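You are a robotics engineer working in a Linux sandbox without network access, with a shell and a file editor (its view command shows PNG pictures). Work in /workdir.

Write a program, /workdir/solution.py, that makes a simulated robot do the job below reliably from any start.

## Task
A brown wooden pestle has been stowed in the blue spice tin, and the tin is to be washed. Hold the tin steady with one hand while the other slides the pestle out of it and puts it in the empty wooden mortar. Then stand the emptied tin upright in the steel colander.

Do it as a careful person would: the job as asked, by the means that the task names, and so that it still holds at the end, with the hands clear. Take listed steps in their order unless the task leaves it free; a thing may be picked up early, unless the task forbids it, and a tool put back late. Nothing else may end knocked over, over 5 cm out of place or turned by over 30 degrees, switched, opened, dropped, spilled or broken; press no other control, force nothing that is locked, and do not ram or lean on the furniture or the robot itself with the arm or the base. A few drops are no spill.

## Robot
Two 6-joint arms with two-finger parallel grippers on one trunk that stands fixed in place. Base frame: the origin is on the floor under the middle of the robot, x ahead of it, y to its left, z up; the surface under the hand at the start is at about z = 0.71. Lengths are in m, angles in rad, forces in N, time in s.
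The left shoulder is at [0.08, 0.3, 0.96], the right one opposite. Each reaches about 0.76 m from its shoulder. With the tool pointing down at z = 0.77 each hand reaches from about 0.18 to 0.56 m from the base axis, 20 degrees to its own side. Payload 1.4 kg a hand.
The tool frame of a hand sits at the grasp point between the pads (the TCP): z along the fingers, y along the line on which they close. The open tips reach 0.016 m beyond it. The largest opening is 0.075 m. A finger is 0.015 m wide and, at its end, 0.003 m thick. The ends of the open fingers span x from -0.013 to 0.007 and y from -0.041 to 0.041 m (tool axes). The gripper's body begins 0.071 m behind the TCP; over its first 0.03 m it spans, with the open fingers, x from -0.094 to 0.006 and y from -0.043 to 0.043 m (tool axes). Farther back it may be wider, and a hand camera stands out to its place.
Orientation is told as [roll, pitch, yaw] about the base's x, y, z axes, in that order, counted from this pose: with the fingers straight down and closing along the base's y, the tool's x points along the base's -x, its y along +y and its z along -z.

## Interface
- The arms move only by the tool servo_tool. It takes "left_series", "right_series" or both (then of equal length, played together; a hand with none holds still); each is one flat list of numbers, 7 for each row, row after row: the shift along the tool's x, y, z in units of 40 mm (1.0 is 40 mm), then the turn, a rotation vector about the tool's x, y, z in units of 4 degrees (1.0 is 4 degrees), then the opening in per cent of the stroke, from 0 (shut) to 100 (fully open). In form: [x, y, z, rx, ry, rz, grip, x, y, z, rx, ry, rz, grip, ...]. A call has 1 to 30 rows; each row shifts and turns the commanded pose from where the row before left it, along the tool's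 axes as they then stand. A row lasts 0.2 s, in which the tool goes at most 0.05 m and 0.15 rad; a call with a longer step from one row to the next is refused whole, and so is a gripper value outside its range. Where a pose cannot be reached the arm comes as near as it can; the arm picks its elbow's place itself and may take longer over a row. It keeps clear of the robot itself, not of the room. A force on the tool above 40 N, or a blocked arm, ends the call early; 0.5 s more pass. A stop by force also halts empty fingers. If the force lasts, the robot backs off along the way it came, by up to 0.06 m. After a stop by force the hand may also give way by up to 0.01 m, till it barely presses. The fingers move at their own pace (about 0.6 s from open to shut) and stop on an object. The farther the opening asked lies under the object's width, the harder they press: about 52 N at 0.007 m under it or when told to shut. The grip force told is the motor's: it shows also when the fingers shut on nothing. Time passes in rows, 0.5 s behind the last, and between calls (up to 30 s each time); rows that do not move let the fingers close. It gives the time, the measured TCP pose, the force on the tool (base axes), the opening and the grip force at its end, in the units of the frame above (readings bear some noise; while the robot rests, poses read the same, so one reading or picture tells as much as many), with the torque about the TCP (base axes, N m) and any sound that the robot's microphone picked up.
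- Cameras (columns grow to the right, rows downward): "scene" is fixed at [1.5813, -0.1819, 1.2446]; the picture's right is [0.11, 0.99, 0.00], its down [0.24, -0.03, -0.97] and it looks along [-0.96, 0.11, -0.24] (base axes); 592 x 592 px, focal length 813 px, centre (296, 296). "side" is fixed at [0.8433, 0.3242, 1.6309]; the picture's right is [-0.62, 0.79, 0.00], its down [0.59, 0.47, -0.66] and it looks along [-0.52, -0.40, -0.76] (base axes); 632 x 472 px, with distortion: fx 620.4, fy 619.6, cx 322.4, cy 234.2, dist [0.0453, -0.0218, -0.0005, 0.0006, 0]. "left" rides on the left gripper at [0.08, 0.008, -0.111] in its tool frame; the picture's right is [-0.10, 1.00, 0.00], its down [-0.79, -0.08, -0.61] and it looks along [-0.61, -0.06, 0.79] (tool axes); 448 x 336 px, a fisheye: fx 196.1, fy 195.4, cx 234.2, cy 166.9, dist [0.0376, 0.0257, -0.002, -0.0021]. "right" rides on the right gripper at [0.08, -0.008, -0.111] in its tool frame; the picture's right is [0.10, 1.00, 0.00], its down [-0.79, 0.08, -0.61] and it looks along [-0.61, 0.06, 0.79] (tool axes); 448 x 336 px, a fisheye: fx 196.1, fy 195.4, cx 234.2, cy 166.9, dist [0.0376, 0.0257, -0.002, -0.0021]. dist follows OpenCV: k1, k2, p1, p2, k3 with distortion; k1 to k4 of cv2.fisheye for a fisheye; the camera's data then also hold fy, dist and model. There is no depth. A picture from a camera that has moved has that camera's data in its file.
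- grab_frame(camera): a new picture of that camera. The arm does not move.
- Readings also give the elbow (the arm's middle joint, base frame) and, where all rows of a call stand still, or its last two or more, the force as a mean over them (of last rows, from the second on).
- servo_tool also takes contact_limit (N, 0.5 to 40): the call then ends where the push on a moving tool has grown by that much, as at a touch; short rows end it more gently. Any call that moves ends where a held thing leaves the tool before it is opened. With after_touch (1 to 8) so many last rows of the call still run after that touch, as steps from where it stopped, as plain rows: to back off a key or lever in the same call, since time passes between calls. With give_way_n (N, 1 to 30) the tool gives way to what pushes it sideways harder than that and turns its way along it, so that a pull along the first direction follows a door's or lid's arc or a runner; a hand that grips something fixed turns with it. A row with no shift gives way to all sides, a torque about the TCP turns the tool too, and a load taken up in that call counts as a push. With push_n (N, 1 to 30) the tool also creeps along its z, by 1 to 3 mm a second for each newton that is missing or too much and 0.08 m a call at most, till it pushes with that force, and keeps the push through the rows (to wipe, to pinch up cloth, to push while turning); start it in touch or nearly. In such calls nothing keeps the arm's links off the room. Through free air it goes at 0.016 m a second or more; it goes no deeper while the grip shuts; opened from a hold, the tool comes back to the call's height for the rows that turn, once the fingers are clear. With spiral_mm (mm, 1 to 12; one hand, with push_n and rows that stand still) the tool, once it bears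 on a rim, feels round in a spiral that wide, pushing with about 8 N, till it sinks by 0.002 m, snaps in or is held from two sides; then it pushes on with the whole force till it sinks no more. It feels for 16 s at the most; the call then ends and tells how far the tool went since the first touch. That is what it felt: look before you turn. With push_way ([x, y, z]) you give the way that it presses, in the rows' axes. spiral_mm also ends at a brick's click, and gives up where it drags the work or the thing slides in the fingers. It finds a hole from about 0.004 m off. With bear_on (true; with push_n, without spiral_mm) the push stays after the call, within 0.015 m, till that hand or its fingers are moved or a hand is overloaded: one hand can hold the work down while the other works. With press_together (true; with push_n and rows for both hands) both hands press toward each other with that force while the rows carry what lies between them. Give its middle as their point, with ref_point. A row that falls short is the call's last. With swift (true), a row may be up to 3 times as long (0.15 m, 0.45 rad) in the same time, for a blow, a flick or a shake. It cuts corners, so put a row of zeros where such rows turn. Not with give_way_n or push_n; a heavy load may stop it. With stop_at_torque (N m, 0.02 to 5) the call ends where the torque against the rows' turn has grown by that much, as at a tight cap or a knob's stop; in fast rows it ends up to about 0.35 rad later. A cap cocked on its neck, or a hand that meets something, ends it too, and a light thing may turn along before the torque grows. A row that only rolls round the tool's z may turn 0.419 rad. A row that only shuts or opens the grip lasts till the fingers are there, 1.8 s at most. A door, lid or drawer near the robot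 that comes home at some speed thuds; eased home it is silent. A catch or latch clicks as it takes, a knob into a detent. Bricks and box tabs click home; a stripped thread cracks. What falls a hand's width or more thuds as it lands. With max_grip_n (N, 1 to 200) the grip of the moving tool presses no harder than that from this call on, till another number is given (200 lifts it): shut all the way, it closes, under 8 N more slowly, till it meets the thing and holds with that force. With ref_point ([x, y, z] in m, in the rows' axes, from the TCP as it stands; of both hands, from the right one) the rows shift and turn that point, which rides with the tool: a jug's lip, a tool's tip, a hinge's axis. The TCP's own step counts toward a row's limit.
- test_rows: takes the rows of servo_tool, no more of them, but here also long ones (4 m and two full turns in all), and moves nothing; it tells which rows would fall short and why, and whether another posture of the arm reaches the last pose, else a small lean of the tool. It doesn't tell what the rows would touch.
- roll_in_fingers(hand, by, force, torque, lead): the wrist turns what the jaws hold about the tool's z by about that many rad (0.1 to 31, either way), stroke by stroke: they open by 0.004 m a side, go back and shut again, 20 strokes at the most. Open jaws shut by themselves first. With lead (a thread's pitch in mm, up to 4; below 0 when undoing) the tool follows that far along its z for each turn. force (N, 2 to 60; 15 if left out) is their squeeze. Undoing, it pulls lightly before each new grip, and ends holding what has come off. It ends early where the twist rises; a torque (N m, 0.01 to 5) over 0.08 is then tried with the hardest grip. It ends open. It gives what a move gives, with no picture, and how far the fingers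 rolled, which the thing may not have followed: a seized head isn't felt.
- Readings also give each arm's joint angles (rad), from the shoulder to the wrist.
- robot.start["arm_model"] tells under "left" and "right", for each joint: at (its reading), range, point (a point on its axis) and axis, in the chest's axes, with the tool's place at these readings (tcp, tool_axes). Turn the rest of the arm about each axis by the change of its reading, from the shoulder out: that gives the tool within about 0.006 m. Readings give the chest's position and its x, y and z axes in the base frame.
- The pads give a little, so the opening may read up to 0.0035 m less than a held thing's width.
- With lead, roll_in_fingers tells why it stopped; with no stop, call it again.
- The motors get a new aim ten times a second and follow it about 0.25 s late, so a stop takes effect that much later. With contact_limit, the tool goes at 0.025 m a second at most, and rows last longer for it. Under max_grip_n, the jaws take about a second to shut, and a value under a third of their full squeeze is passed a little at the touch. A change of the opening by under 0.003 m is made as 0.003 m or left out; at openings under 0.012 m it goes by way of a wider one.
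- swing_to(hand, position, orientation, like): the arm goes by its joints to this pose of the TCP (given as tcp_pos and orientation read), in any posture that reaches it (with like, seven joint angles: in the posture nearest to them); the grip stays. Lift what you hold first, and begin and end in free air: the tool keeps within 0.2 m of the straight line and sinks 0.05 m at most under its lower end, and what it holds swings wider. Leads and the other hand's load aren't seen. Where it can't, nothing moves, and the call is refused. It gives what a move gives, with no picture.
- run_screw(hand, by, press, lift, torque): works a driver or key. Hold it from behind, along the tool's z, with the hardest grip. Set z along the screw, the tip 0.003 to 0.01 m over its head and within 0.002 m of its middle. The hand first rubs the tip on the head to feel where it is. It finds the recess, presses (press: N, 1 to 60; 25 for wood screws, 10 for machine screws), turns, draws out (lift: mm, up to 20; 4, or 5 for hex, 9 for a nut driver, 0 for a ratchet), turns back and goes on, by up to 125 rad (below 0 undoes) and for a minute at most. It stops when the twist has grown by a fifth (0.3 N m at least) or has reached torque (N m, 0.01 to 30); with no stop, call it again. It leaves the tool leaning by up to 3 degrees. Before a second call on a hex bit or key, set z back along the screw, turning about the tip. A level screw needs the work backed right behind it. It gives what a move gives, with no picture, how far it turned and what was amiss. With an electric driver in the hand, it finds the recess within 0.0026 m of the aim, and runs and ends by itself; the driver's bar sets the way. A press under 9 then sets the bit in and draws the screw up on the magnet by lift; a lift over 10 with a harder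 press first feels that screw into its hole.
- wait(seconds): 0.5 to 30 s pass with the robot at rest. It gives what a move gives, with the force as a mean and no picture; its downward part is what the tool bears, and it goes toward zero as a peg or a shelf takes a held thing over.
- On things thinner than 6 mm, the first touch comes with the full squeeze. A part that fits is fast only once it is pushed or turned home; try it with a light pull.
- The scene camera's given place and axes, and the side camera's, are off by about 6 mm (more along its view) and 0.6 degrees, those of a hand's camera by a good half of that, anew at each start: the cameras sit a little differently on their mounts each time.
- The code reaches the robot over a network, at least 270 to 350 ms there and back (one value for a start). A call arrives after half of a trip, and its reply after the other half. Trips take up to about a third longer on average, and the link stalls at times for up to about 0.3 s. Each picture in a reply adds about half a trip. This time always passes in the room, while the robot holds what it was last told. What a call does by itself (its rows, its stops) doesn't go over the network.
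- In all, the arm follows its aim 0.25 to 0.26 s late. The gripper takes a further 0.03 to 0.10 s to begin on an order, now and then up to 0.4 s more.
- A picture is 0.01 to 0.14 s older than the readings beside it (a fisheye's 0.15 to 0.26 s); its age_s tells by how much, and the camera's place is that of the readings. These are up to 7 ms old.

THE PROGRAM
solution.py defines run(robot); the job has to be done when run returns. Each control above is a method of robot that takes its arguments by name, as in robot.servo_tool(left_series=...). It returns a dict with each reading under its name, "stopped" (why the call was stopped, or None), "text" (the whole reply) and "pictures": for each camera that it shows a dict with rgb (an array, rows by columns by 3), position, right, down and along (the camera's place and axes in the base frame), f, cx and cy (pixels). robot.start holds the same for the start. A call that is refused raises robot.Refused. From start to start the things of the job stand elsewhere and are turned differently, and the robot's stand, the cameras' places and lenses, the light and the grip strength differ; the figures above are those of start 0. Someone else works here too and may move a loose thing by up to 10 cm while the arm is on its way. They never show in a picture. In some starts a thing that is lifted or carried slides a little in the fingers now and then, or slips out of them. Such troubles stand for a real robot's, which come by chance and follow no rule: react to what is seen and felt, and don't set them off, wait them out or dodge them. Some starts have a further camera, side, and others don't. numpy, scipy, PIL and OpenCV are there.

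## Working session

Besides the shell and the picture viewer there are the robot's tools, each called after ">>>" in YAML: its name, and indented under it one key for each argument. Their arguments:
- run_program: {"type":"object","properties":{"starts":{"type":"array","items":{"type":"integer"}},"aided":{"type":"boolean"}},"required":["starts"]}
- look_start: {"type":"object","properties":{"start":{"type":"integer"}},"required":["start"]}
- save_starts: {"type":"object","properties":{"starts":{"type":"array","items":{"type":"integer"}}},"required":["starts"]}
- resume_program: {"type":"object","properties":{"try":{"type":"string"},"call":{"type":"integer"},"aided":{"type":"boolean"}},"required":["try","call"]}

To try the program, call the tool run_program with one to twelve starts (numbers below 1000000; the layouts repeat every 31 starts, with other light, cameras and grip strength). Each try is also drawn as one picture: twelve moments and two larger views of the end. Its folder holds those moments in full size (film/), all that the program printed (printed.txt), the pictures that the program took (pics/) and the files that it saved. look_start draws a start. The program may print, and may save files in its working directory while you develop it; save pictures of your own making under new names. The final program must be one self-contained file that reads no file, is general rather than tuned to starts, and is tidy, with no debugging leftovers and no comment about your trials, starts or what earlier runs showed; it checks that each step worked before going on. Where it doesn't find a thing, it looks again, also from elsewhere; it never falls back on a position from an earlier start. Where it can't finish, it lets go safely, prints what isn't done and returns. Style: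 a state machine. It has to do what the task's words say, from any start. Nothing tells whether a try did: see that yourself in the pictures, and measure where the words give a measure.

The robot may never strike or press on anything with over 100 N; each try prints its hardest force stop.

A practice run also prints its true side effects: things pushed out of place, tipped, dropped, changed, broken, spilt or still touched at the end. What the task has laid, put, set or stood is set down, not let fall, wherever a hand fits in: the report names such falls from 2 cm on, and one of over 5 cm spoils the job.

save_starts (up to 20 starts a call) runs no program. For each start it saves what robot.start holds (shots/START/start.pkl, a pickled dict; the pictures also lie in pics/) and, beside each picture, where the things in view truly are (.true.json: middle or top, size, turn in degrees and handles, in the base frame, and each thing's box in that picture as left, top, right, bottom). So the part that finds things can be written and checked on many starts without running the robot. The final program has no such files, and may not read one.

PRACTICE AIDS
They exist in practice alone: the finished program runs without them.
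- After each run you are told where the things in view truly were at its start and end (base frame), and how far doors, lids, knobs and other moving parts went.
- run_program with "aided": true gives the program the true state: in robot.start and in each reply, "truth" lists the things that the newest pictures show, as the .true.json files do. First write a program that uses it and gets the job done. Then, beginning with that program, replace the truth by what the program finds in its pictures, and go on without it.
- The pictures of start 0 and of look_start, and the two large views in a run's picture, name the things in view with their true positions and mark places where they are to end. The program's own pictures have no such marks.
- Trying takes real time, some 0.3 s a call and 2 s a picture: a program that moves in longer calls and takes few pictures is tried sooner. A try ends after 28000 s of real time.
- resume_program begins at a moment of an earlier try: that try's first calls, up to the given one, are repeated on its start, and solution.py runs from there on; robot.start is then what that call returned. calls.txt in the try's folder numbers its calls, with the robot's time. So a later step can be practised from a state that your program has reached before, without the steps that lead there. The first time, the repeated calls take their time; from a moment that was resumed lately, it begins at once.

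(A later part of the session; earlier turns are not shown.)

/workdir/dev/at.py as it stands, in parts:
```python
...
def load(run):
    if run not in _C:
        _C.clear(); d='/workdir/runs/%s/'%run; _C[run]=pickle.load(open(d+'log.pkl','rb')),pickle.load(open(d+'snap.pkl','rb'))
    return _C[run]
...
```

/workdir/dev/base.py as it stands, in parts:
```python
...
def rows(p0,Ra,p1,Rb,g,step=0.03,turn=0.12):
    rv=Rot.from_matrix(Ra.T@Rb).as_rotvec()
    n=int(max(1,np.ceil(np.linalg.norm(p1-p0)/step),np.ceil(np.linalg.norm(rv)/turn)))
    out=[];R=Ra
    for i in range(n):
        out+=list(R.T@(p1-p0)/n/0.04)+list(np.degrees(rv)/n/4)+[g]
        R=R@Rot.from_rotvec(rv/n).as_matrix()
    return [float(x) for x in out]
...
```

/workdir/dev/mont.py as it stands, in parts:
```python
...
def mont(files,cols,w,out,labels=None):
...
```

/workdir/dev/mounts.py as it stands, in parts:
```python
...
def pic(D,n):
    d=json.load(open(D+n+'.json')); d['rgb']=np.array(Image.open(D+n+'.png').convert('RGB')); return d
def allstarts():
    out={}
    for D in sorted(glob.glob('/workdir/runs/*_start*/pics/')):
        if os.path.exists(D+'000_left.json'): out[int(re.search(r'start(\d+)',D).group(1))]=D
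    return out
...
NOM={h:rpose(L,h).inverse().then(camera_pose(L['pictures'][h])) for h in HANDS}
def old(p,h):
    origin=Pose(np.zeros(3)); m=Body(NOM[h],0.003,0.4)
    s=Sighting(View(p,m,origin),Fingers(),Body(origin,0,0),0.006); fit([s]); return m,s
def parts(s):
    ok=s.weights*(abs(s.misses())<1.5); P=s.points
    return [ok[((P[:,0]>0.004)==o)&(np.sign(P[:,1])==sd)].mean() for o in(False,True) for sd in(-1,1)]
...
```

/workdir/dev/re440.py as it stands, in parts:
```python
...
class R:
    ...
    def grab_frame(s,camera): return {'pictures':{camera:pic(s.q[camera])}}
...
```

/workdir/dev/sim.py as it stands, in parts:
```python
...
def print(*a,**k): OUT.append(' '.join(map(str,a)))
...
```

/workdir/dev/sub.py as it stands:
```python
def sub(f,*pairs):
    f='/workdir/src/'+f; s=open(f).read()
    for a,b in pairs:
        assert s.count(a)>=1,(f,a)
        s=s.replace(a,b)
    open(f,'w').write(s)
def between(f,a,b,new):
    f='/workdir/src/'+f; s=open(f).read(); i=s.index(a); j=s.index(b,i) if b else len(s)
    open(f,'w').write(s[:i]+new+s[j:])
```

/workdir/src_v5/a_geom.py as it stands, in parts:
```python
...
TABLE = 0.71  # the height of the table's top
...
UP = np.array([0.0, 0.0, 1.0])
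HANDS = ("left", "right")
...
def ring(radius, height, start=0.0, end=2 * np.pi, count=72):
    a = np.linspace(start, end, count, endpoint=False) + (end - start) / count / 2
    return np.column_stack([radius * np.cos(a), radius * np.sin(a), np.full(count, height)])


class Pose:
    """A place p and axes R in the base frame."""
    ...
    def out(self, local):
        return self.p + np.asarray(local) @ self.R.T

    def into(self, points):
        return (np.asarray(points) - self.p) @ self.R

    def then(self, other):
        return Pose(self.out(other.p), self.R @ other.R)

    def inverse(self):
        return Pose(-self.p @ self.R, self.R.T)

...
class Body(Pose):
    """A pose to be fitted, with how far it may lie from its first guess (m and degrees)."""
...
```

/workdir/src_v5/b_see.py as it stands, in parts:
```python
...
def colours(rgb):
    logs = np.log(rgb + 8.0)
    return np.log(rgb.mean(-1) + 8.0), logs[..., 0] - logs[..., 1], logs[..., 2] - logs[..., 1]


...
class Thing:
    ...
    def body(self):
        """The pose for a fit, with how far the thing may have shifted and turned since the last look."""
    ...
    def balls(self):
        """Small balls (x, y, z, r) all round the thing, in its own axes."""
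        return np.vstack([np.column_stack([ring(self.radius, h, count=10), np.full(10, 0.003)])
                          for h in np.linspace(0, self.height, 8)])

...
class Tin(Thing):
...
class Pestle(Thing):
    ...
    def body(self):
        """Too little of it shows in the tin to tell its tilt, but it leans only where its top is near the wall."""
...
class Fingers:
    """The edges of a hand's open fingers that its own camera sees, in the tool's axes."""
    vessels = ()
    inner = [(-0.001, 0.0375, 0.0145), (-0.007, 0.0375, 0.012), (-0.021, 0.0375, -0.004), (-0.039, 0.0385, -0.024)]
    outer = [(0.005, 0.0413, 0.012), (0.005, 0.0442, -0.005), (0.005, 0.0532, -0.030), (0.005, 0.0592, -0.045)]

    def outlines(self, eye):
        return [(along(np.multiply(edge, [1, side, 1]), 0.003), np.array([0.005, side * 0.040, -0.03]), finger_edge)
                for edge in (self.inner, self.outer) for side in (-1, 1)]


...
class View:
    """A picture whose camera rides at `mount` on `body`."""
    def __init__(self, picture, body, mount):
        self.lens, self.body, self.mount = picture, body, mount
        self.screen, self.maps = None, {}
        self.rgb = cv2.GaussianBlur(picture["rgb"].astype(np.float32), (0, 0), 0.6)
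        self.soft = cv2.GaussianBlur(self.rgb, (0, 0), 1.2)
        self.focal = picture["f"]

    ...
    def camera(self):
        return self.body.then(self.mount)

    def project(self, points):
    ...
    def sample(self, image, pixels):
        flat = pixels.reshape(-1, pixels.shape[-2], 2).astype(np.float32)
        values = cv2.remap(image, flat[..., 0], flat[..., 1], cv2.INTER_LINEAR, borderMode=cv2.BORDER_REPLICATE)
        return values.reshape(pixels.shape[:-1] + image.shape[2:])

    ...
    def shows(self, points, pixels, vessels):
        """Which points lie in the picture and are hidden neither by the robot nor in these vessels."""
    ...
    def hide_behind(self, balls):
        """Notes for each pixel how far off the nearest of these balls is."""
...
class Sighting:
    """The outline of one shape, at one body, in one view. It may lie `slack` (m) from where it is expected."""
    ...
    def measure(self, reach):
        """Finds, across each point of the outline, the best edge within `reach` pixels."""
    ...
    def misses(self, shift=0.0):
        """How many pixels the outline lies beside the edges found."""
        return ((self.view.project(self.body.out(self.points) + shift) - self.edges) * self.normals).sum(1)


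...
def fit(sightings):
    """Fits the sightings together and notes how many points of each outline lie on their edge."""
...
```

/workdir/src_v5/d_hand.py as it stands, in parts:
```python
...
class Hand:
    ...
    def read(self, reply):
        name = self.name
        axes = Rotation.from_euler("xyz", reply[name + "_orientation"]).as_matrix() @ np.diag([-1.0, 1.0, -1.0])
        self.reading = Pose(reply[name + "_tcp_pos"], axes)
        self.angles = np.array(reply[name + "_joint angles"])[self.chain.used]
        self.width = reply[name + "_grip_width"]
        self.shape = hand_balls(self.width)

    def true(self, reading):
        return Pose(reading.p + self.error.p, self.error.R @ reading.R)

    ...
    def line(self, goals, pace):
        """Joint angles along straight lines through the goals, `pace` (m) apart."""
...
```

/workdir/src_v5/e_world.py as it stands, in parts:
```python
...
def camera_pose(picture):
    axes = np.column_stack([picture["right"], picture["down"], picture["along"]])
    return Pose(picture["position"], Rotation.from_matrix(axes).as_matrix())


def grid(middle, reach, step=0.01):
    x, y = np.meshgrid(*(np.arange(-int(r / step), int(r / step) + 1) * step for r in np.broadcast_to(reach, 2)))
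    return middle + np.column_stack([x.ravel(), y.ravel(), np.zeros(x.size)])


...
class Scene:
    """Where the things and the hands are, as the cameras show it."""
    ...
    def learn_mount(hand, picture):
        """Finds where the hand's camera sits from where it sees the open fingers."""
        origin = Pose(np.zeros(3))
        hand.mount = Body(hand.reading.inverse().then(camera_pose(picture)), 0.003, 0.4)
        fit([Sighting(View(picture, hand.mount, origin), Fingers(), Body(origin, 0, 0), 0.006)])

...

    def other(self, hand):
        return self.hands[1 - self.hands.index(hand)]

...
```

View /workdir/dev/m1.png

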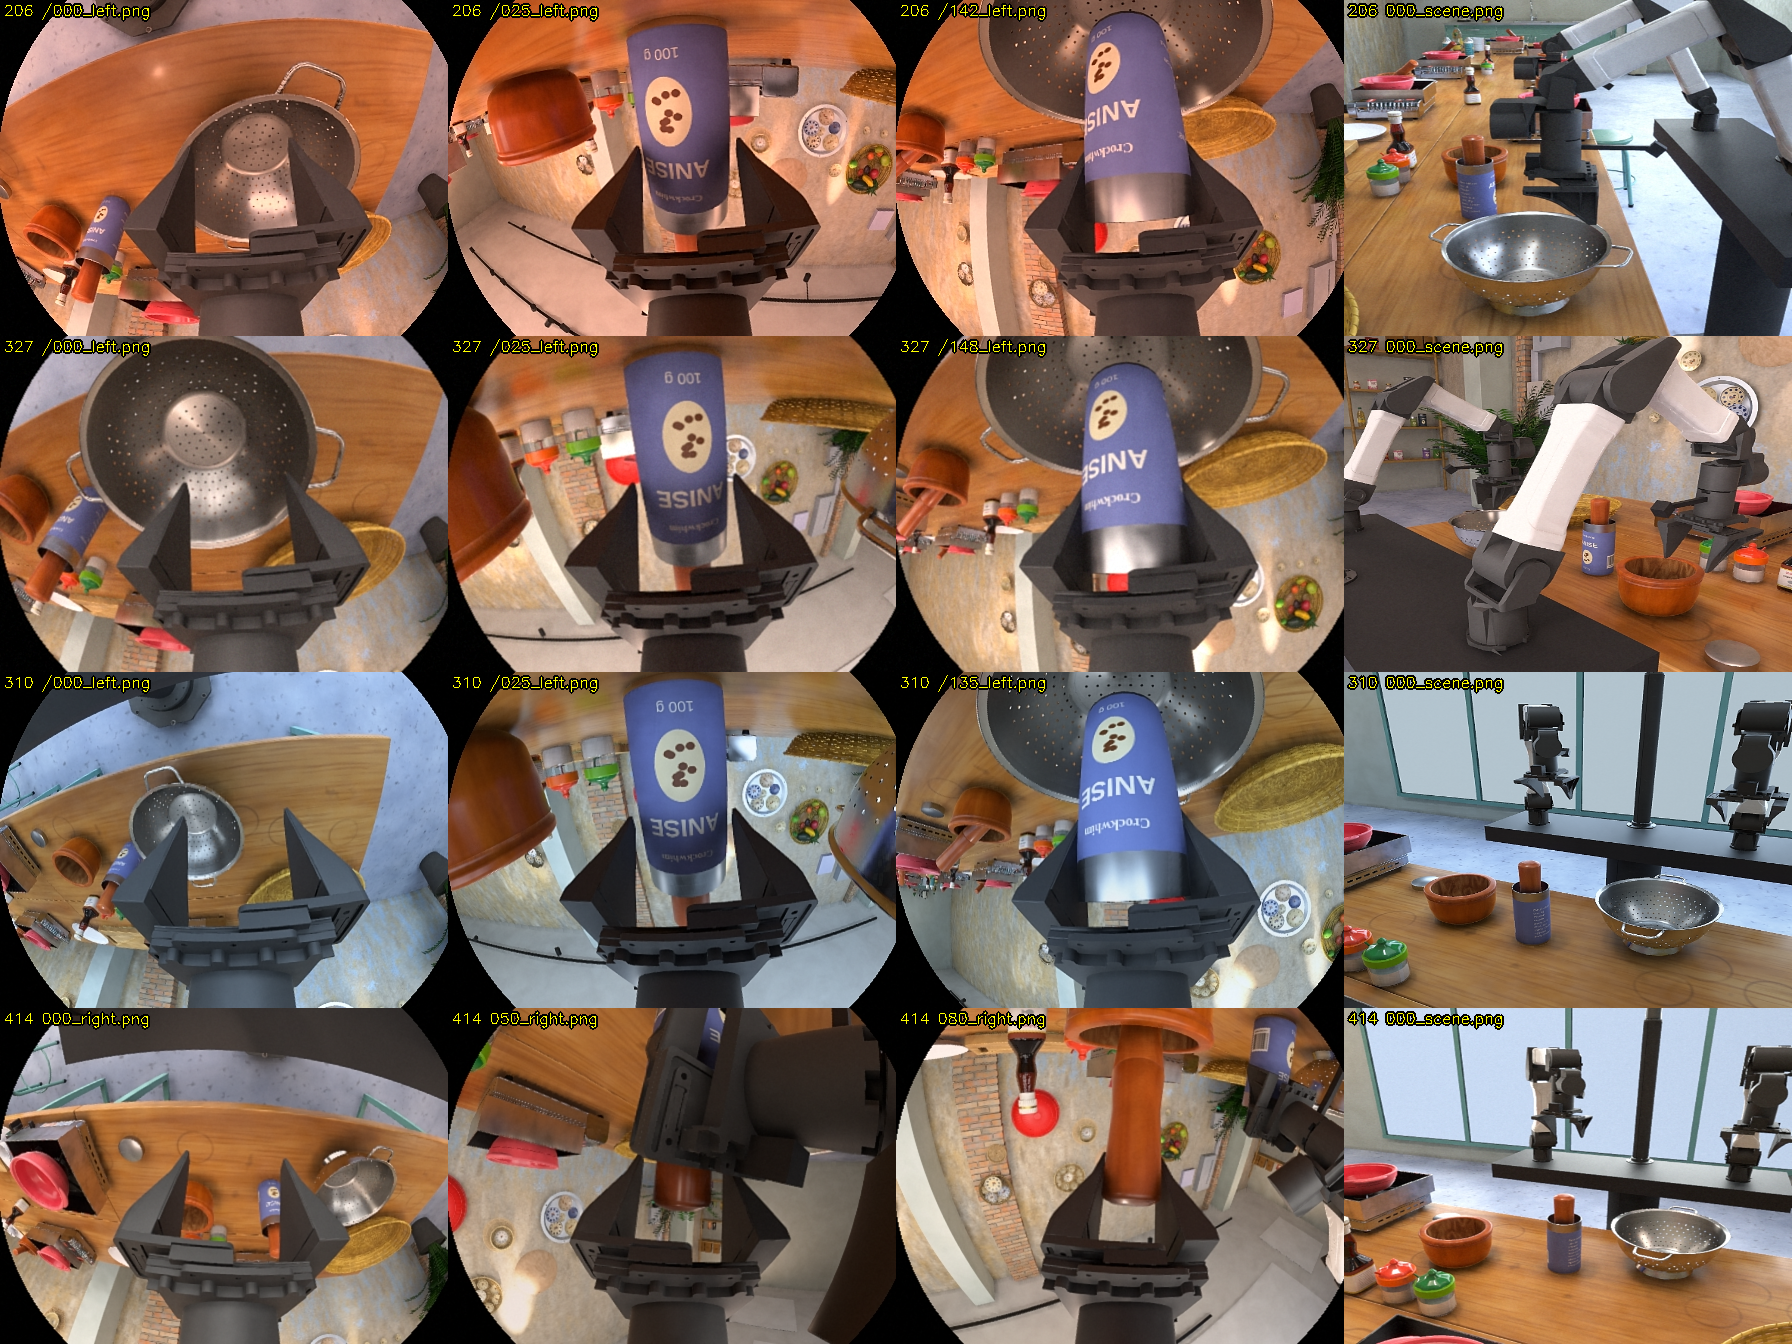

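```bash
cd /workdir/dev; cat > cast2.py <<'E'
from mounts import *
A=allstarts()
for D in glob.glob('/workdir/shots/*/pics/'): A.setdefault(int(D.split('/')[-3]),D)
print(len(A))
O=Pose(np.zeros(3)); G=grid(np.array([0.57,0,TABLE]),(0.2,0.45)); rows={}
for n,D in A.items():
    for c in ('scene','side','left','right'):
        f=glob.glob(D+'*_%s.json'%c)
        if not f: continue
        p=pic(D,os.path.basename(sorted(f)[0])[:-5]); v=View(p,camera_pose(p),O); px=v.project(G); ok=v.shows(G,px,())
        col=np.array(colours(v.sample(v.soft,px)[ok])).T
        wood=col[col[:,1]-col[:,2]>0.3]
        rows.setdefault(c,[]).append((n,np.median(wood,0),len(wood)/len(col),D))
ims=[];lab=[]
for c,R in rows.items():
    a=np.array([r[1] for r in R]); m=np.median(a,0); print(c,len(R),np.round(m,2),np.round(a.std(0),3),np.round(a.min(0),2),np.round(a.max(0),2))
    R.sort(key=lambda r:-np.hypot(*(r[1]-m)[1:]))
    for r in R[:6]: print('   ',r[0],np.round(r[1]-m,2),'%.2f'%r[2])
    if c in('scene','side'):
        for r in R[:6]: ims.append(cv2.resize(cv2.imread(sorted(glob.glob(r[3]+'*_%s.png'%c))[0]),(320,280))); lab.append('%d %s'%(r[0],c))
mont(ims,6,320,'m1.png',lab)
E
python cast2.py
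```

```text
129
scene 129 [ 4.75  0.35 -0.47] [0.143 0.04  0.071] [ 4.35  0.26 -0.63] [ 5.11  0.49 -0.29]
    28 [-0.12  0.08 -0.17] 0.89
    0 [0.21 0.01 0.18] 0.76
    327 [-0.09  0.13 -0.12] 0.59
    13 [-0.06 -0.    0.17] 0.71
    25 [ 0.3  -0.04  0.16] 0.90
    31 [ 0.05 -0.07  0.15] 0.71
side 129 [ 4.78  0.37 -0.49] [0.119 0.038 0.051] [ 4.47  0.22 -0.61] [ 5.15  0.5  -0.35]
    39 [ 0.23 -0.15  0.1 ] 0.72
    413 [-0.06  0.13 -0.12] 0.88
    9 [ 0.1  -0.08  0.14] 0.77
    418 [ 0.19 -0.08  0.13] 0.87
    434 [ 0.08 -0.07  0.12] 0.82
    416 [-0.02 -0.08  0.11] 0.78
left 129 [ 4.72  0.38 -0.55] [0.13  0.041 0.04 ] [ 4.33  0.3  -0.65] [ 5.11  0.62 -0.43]
    206 [ 0.04  0.24 -0.06] 0.94
    444 [-0.2   0.    0.12] 0.50
    310 [-0.08 -0.09  0.08] 0.60
    327 [-0.2   0.1  -0.04] 0.55
    26 [ 0.02 -0.05  0.09] 0.47
    313 [ 0.38 -0.08  0.07] 0.82
right 129 [ 4.71  0.38 -0.54] [0.134 0.033 0.039] [ 4.37  0.29 -0.64] [ 5.06  0.45 -0.45]
    313 [ 0.07 -0.07  0.09] 0.70
    39 [ 0.17 -0.09  0.07] 0.64
    340 [ 0.1  -0.07  0.08] 0.72
    414 [ 0.02  0.07 -0.09] 0.52
    419 [ 0.27 -0.06  0.08] 0.60
    438 [ 0.03 -0.07  0.08] 0.68
```

View /workdir/dev/m1.png

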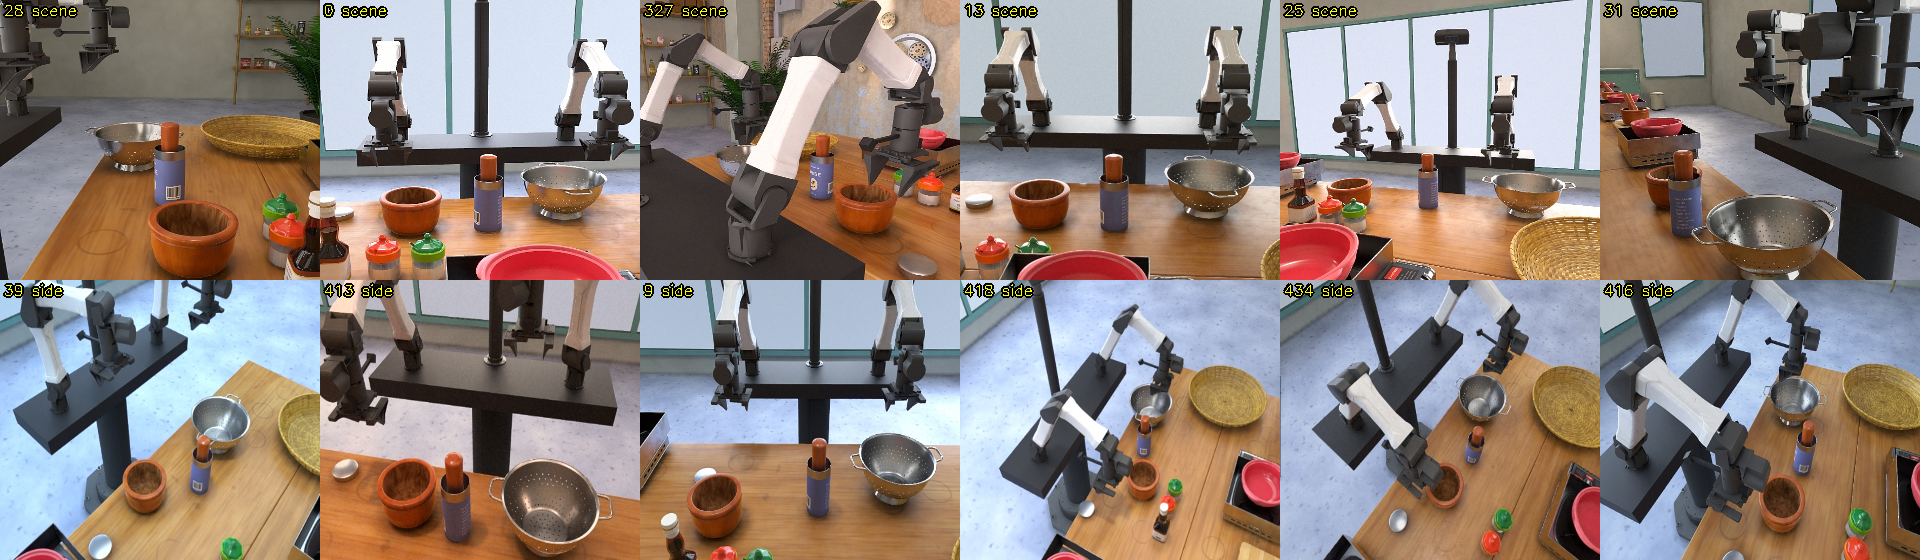

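```bash
cd /workdir/dev; cat sub.py; grep -n "View(" ../src/*.py; grep -n "mount" ../src/*.py; grep -n "View(\|mount\|views" sim.py
```

```text
def sub(f,*pairs):
    f='/workdir/src/'+f; s=open(f).read()
    for a,b in pairs:
        assert s.count(a)>=1,(f,a)
        s=s.replace(a,b)
    open(f,'w').write(s)
def between(f,a,b,new):
    f='/workdir/src/'+f; s=open(f).read(); i=s.index(a); j=s.index(b,i) if b else len(s)
    open(f,'w').write(s[:i]+new+s[j:])
../src/e_world.py:45:        fit([Sighting(View(picture, hand.mount, origin), Fingers(), Body(origin, 0, 0), 0.006)])
../src/e_world.py:54:            views[name] = View(self.robot.grab_frame(camera=name)["pictures"][name], body, mount)
../src/b_see.py:279:    """A picture whose camera rides at `mount` on `body`."""
../src/b_see.py:281:    def __init__(self, picture, body, mount):
../src/b_see.py:282:        self.lens, self.body, self.mount = picture, body, mount
../src/b_see.py:290:        return self.body.then(self.mount)
../src/d_hand.py:33:        self.holds = self.mount = None
../src/e_world.py:38:            self.learn_mount(hand, pictures[hand.name])
../src/e_world.py:41:    def learn_mount(hand, picture):
../src/e_world.py:44:        hand.mount = Body(hand.reading.inverse().then(camera_pose(picture)), 0.003, 0.4)
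../src/e_world.py:45:        fit([Sighting(View(picture, hand.mount, origin), Fingers(), Body(origin, 0, 0), 0.006)])
../src/e_world.py:50:        cameras += [(hand.name, hand.body(), hand.mount) for hand in hands]
../src/e_world.py:53:        for name, body, mount in cameras:
../src/e_world.py:54:            views[name] = View(self.robot.grab_frame(camera=name)["pictures"][name], body, mount)
14:Scene.learn_mount=staticmethod(lambda h,p:None)
15:def views(self,hands):
19:Scene.views=views
20:def refine(self,views):
21:    for h in views.values(): h.pose=noisy(tp(h),0.0012,0.3)
35:    self.refine(self.views(self.hands)); return []
```

```bash
cd /workdir/dev; python - <<'E'
from sub import *
sub('b_see.py',
('''    """A picture whose camera rides at `mount` on `body`."""

    def __init__(self, picture, body, mount):''','''    """A picture whose camera rides at `mount` on `body`. The `gains` take out its colour cast."""

    def __init__(self, picture, body, mount, gains=1.0):'''),
('''cv2.GaussianBlur(picture["rgb"].astype(np.float32), (0, 0), 0.6)''','''cv2.GaussianBlur((picture["rgb"] * gains).astype(np.float32), (0, 0), 0.6)'''))
sub('d_hand.py',('''        self.holds = self.mount = None
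''','''        self.holds = None
        self.mount = self.gains = None  # its camera's place on the tool and white balance
'''))
between('e_world.py','''            self.learn_mount(hand''','''    def other(''','''            self.learn_camera(hand, pictures[hand.name])

    @staticmethod
    def learn_camera(hand, picture):
        """Finds the colour cast of the hand's camera from the grey housing, and its place from the open fingers."""
        tool, given = Body(Pose(np.zeros(3)), 0, 0), hand.reading.inverse().then(camera_pose(picture))
        view = View(picture, given, tool)
        housing = np.median(view.sample(view.soft, view.project(Fingers.housing)), axis=0)
        hand.gains = Fingers.tint * housing[1] / housing
        mounts = [Body(given.then(Pose(depth * UP)), 0.003, 0.4) for depth in (0.0, -0.006, 0.006, -0.012, 0.012)]
        best = 0.0
        for mount in mounts:
            sighting = Sighting(View(picture, mount, tool, hand.gains), Fingers(), tool, 0.006)
            fit([sighting])
            if hand.mount is None or sighting.support > 1.1 * best:
                hand.mount, best = mount, sighting.support

    def views(self, hands):
        """New pictures from the fixed cameras and from those of these hands."""
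        cameras = [(name, body, Pose(np.zeros(3))) for name, body in self.fixed.items()]
        cameras += [(hand.name, hand.body(), hand.mount, hand.gains) for hand in hands]
        robot = np.vstack([hand.balls() for hand in self.hands])
        views = {}
        for name, *camera in cameras:
            views[name] = View(self.robot.grab_frame(camera=name)["pictures"][name], *camera)
            views[name].hide_behind(robot)
        return views

''')
sub('b_see.py',('''    """The edges of a hand's open fingers that its own camera sees, in the tool's axes."""
    vessels = ()
''','''    """What a hand's own camera sees of it, in the tool's axes: the edges of the open fingers and the housing."""
    vessels = ()
    housing = np.array([(-0.013, y, z) for y in np.linspace(-0.015, 0.015, 7) for z in (-0.1, -0.095, -0.09)])
    tint = np.array([0.96, 1.0, 1.075])  # of the housing
'''))
E
sed -i 's/Scene.learn_mount=/Scene.learn_camera=/' sim.py
cat > mounts3.py <<'E'
from mounts import *
class H: pass
rows=[]; t=time.process_time()
for n,D in allstarts().items():
    for h in HANDS:
        p=pic(D,'000_'+h); m,s=old(p,h)
        x=H(); x.reading=camera_pose(p).then(NOM[h].inverse()); x.mount=None; Scene.learn_camera(x,p)
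        o=Pose(np.zeros(3)); s2=Sighting(View(p,x.mount,o,x.gains),Fingers(),Body(o,0,0),0.006); s2.measure(3); sup=(s2.weights*(abs(s2.misses())<1.5)).sum()/s2.count
        tip=lambda m:m.into([0,0,0.0])
        rows.append((np.linalg.norm(tip(m)-tip(x.mount)),n,h,'%.2f %.2f'%(s.support/s.count,sup),np.round(1000*NOM[h].into(m.p),1),np.round(1000*NOM[h].into(x.mount.p),1),np.round(x.gains,2),np.round(parts(s2),2),sup))
print('cpu each',(time.process_time()-t)/len(rows))
rows.sort(key=lambda r:-r[0])
for r in rows[:14]: print('%.1f'%(1000*r[0]),*r[1:-1])
print(np.median([r[6] for r in rows],0),np.std([r[6] for r in rows],0))
rows.sort(key=lambda r:r[-1])
for r in rows[:8]: print('%.1f'%(1000*r[0]),*r[1:-1])
print(np.sort([r[5][2] for r in rows])[[0,1,2,3,4,-5,-4,-3,-2,-1]])
E
python mounts3.py; python re440.py
```

```text
cpu each 0.15083324513333332
16.0 443 right 0.51 0.99 [-0.7  1.8  0.3] [ 2.8  0.2 15.7] [1.01 1.   0.97] [1.   1.   1.   0.95]
13.5 440 left 0.51 0.76 [0.  4.4 0.2] [ 3.1  2.8 13.1] [0.96 1.   1.07] [1.   1.   0.12 0.95]
4.6 206 left 0.00 0.69 [0. 0. 0.] [-3.7  2.  -0.8] [0.71 1.   1.17] [0.8  1.   0.89 0.09]
4.0 413 right 0.53 0.65 [-0.4 -2.1 -3.1] [-0.3 -1.1 -6.8] [0.98 1.   1.03] [0.11 0.45 1.   1.  ]
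1.1 24 right 0.58 0.73 [ 1.7  1.8 -1.3] [ 1.7  2.1 -2.3] [0.97 1.   1.04] [0.78 0.29 0.85 0.99]
0.9 427 right 0.82 0.72 [-0.2  2.6 11.9] [-0.3  2.9 11.1] [1.02 1.   0.97] [0.49 0.6  0.87 0.9 ]
0.9 323 right 0.91 0.85 [-1.7  1.4 -6.6] [-1.7  1.2 -5.9] [1.03 1.   0.96] [0.98 0.47 0.94 1.  ]
0.6 202 left 0.77 0.96 [ 0.5 -0.1  0.1] [ 0.5 -0.2  0.6] [0.95 1.   1.06] [1.   0.95 0.88 1.  ]
0.5 407 right 0.70 0.92 [4.1 0.4 3.8] [4.1 0.3 4.2] [0.95 1.   0.99] [0.99 0.71 0.96 1.  ]
0.4 7 right 0.77 0.89 [ 4.7 -1.1  0.4] [ 4.7 -1.2  0.8] [0.96 1.   1.  ] [0.63 0.98 0.93 1.  ]
0.4 414 right 0.70 0.89 [-0.4 -0.9 -5.4] [-0.4 -0.8 -5.8] [0.92 1.   1.11] [0.9  1.   1.   0.65]
0.4 5 right 0.63 0.73 [ 0.2  5.4 -1.9] [ 0.1  5.5 -2.3] [0.96 1.   0.99] [0.26 0.86 0.77 1.  ]
0.3 319 right 0.63 0.75 [ 1.2 -0.7  2.5] [ 1.3 -0.8  2.8] [0.96 1.   1.06] [0.45 0.53 1.   1.  ]
0.3 107 right 0.76 0.81 [-2.  -1.7  4.9] [-2.  -1.8  5.2] [1. 1. 1.] [0.21 1.   1.   1.  ]
[1. 1. 1.] [0.04119997 0.         0.04207797]
0.0 427 left 0.36 0.36 [-1.4 -1.8 -1.6] [-1.4 -1.8 -1.6] [1.01 1.   0.98] [0.38 0.43 0.37 0.25]
0.0 24 left 0.41 0.41 [-1.6 -1.1 -0.9] [-1.6 -1.1 -0.9] [1.   1.   1.02] [0.47 0.56 0.29 0.35]
0.0 430 left 0.51 0.51 [-4.   2.9  3.1] [-4.   2.9  3.1] [0.97 1.   1.02] [1.   0.29 0.2  0.57]
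0.0 436 left 0.56 0.56 [ 1.4 -1.2  0.6] [ 1.4 -1.2  0.6] [0.97 1.   1.  ] [1.   0.23 0.02 1.  ]
0.0 421 left 0.57 0.57 [ 0.9 -0.5  0.3] [ 0.9 -0.5  0.3] [1. 1. 1.] [0.16 0.59 1.   0.51]
0.0 423 left 0.58 0.58 [3.9 4.6 3. ] [3.9 4.6 3. ] [1.04 1.   0.97] [0.24 0.98 0.97 0.12]
0.0 441 left 0.58 0.58 [ 0.5 -0.   5.5] [0.5 0.  5.4] [1.01 1.   1.02] [0.37 0.95 0.9  0.11]
0.0 317 left 0.58 0.58 [ 0.8 -0.4  0.3] [ 0.8 -0.4  0.3] [1. 1. 1.] [0.25 1.   0.95 0.14]
[-7.4 -7.2 -7.2 -7.1 -6.8  9.6  9.7 11.1 13.1 15.7]
survey mor 0.62 [ 512 -246  710] col 0.62 [456 213 710] tin 0.47 [547 -87 710] pes 0.50 [548 -86 714] err [ 4. -5. -6.] [2.4 0.7 2.8] tin in hand [-128. -395.   59.]
11 mor 0.60 [ 512 -245  710] col 0.42 [456 213 710] tin 0.45 [547 -87 710] pes 0.55 [548 -87 714] err [10.  4.  0.] [-0.1  2.4  1.2] tin in hand [133.   6.  92.]
   reading [ 0.4852 -0.0871  0.9523]
15 mor 0.60 [ 512 -245  710] col 0.39 [457 213 710] tin 0.52 [548 -87 710] pes 0.57 [548 -86 714] err [10.  8.  2.] [-1.   1.9  1.2] tin in hand [56.  2. 79.]
   reading [ 0.4739 -0.0948  0.8713]
19 mor 0.61 [ 512 -245  710] col 0.37 [457 213 710] tin 0.53 [548 -87 710] pes 0.50 [548 -86 714] err [ 7.  7. -6.] [-0.9  0.7  2.4] tin in hand [-14.   2.  67.]
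   reading [ 0.4721 -0.0951  0.8069]
23 mor 0.60 [ 512 -246  710] col 0.39 [457 213 710] tin 0.51 [548 -87 710] pes 0.41 [549 -86 714] err [ 6.  5. -7.] [-1.   0.9  2.2] tin in hand [-8.  3. 42.]
   reading [ 0.4992 -0.0943  0.809 ]
27 mor 0.62 [ 512 -246  710] col 0.41 [456 213 710] tin 0.48 [549 -87 710] pes 0.43 [550 -86 714] err [ 5.  4. -7.] [-0.9  0.4  1.7] tin in hand [-6.  3. 18.]
   reading [ 0.5248 -0.0941  0.8055]
```

View /workdir/dev/m440.png

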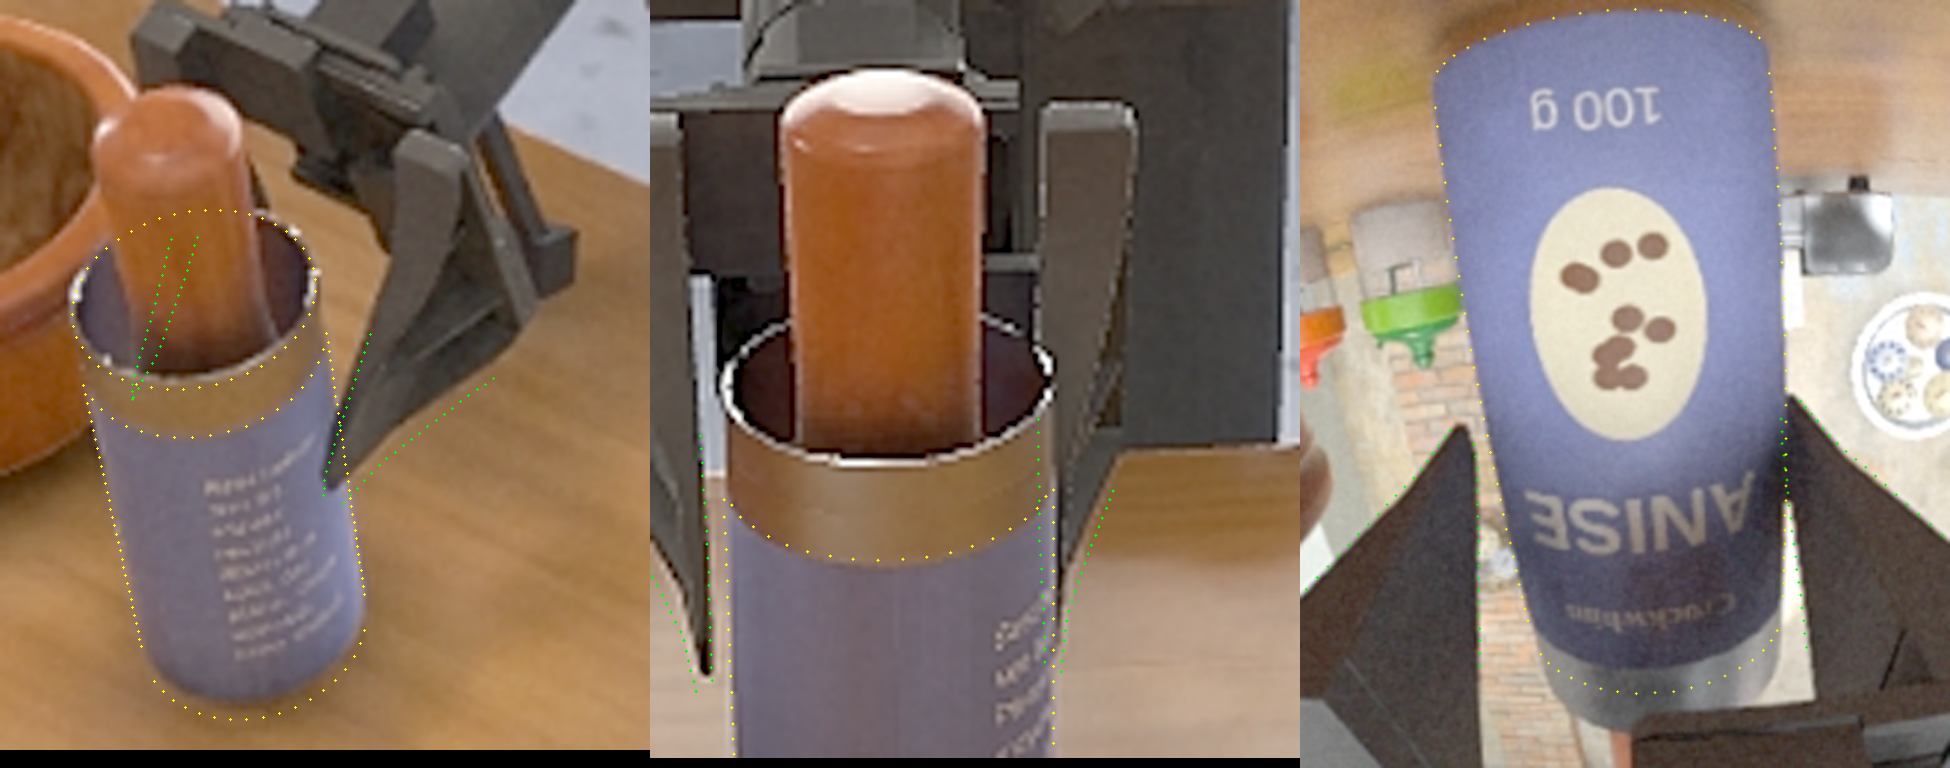

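```bash
cd /workdir/dev; cat > label.py <<'E'
from mounts import *
O=Pose(np.zeros(3)); out=[]; ims=[]; lab=[]
for D in sorted(glob.glob('/workdir/shots/*/pics/'),key=lambda d:int(d.split('/')[-3])):
    n=int(D.split('/')[-3])
    for c in('scene','side'):
        f=sorted(glob.glob(D+'*_%s.json'%c))
        f=[x for x in f if 'true' not in x]
        if not f: continue
        b=os.path.basename(f[0])[:-5]; p=pic(D,b); tf=glob.glob(os.path.dirname(D[:-1])+'/**/*%s.true.json'%c,recursive=True)[0]
        T=json.load(open(tf)); T=T if isinstance(T,list) else T.get('things',T)
        t=[x for x in T if x['name']=='anise tin']
        if not t: continue
        foot=np.array(t[0]['centre'])-[0,0,0.08]; v=View(p,camera_pose(p),O)
        tin=Tin(); body=Body(Pose(foot),(0.02,0.02,0.02),0); s=Sighting(View(p,Body(camera_pose(p),0,0),O),tin,body,0.02); fit([s]); foot=body.p
        e=v.camera.p-foot; a=np.arctan2(e[1],e[0]); H=np.arange(-0.015,0.175,0.0005)
        P=np.array([ring(0.036,h,a-0.5,a+0.5,9) for h in H])+foot
        rgb=v.sample(v.rgb,v.project(P)); bl=np.median(rgb[...,2]-0.5*(rgb[...,0]+rgb[...,1]),1); g=np.gradient(bl)
        lo=H[np.argmax(g*(H<0.03))]; hi=H[np.argmin(g*(H>0.12)*(H<0.155))]
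        out.append((n,c,lo,hi,hi-lo,s.scale,np.degrees(np.arctan2(e[2],np.hypot(e[0],e[1])))))
for c in('scene','side'):
    a=np.array([o[2:] for o in out if o[1]==c]); print(c,len(a),np.round(1000*np.median(a[:,:3],0),1),np.round(1000*np.percentile(a[:,2],[5,25,50,75,95]),1))
print([(o[0],o[1][:2],round(1000*o[4],1)) for o in out])
E
python label.py
```

```text
scene 40 [  7.3 139.5 130.8] [127.1 129.9 130.8 134.  143.1]
side 40 [  6.5 138.5 131.5] [121.9 130.5 131.5 133.  136.5]
[(0, 'sc', np.float64(131.0)), (0, 'si', np.float64(132.0)), (1, 'sc', np.float64(128.0)), (1, 'si', np.float64(109.5)), (2, 'sc', np.float64(133.0)), (2, 'si', np.float64(130.5)), (3, 'sc', np.float64(128.5)), (3, 'si', np.float64(130.5)), (4, 'sc', np.float64(132.5)), (4, 'si', np.float64(131.5)), (5, 'sc', np.float64(129.5)), (5, 'si', np.float64(133.5)), (6, 'sc', np.float64(134.5)), (6, 'si', np.float64(133.0)), (7, 'sc', np.float64(133.0)), (7, 'si', np.float64(133.0)), (8, 'sc', np.float64(130.0)), (8, 'si', np.float64(134.5)), (9, 'sc', np.float64(132.5)), (9, 'si', np.float64(133.5)), (10, 'sc', np.float64(112.5)), (10, 'si', np.float64(129.5)), (11, 'sc', np.float64(134.5)), (11, 'si', np.float64(136.5)), (12, 'sc', np.float64(129.5)), (12, 'si', np.float64(111.0)), (13, 'sc', np.float64(129.0)), (13, 'si', np.float64(130.0)), (14, 'sc', np.float64(133.0)), (14, 'si', np.float64(128.0)), (15, 'sc', np.float64(143.0)), (15, 'si', np.float64(131.5)), (16, 'sc', np.float64(133.5)), (16, 'si', np.float64(136.5)), (17, 'sc', np.float64(136.5)), (17, 'si', np.float64(131.5)), (18, 'sc', np.float64(155.0)), (18, 'si', np.float64(131.0)), (19, 'sc', np.float64(130.5)), (19, 'si', np.float64(122.5)), (20, 'sc', np.float64(134.0)), (20, 'si', np.float64(135.0)), (21, 'sc', np.float64(130.0)),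 (21, 'si', np.float64(131.0)), (22, 'sc', np.float64(130.0)), (22, 'si', np.float64(133.0)), (23, 'sc', np.float64(130.0)), (23, 'si', np.float64(126.5)), (24, 'sc', np.float64(130.0)), (24, 'si', np.float64(131.5)), (25, 'sc', np.float64(132.0)), (25, 'si', np.float64(130.5)), (26, 'sc', np.float64(134.0)), (26, 'si', np.float64(131.0)), (27, 'sc', np.float64(130.5)), (27, 'si', np.float64(131.5)), (28, 'sc', np.float64(118.5)), (28, 'si', np.float64(132.5)), (29, 'sc', np.float64(130.5)), (29, 'si', np.float64(140.0)), (30, 'sc', np.float64(144.0)), (30, 'si', np.float64(134.5)), (31, 'sc', np.float64(129.0)), (31, 'si', np.float64(129.5)), (32, 'sc', np.float64(136.0)), (32, 'si', np.float64(128.5)), (33, 'sc', np.float64(130.0)), (33, 'si', np.float64(133.5)), (34, 'sc', np.float64(134.5)), (34, 'si', np.float64(131.5)), (35, 'sc', np.float64(131.5)), (35, 'si', np.float64(130.5)), (36, 'sc', np.float64(129.5)), (36, 'si', np.float64(132.0)), (37, 'sc', np.float64(135.0)), (37, 'si', np.float64(131.5)), (38, 'sc', np.float64(130.0)), (38, 'si', np.float64(131.0)), (39, 'sc', np.float64(127.5)), (39, 'si', np.float64(132.0))]
```

```bash
cd /workdir/dev; cat > label2.py <<'E'
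exec(open('label.py').read().split('for c in(\'scene\',\'side\'):\n    a=np')[0].replace("        out.append((n,c","""        H2=np.arange(0.18,-0.02,-0.00025); P=np.array([ring(0.036,h+hi-0.14,a-1.0,a+1.0,100) for h in H2])+foot
        ims.append((s.scale,v.sample(p['rgb'].astype(np.float32),v.project(P)),hi-lo,n,c))
        out.append((n,c"""))
ims=[i for i in ims if 0.128<i[2]<0.135]; ims.sort(key=lambda i:-i[0])
mean=[np.mean([i[1] for i in ims if i[4]==c],0) for c in('scene','side')]
im=np.hstack(mean+[i[1] for i in ims[:12]])[...,::-1].astype(np.uint8).copy()
for h in (0,0.003,0.008,0.14,0.16):
    y=int((0.18-h)/0.00025)
    for x in range(0,im.shape[1],100): cv2.line(im,(x,y),(x+15,y),(0,255,0),1)
cv2.imwrite('m1.png',im); print([(round(i[0]),i[3],i[4]) for i in ims[:12]])
E
python label2.py
```

```text
[(859, 1, 'scene'), (832, 5, 'scene'), (813, 36, 'scene'), (781, 38, 'scene'), (744, 14, 'scene'), (729, 31, 'scene'), (712, 29, 'scene'), (708, 22, 'scene'), (703, 3, 'scene'), (693, 13, 'scene'), (690, 0, 'scene'), (674, 34, 'scene')]
```

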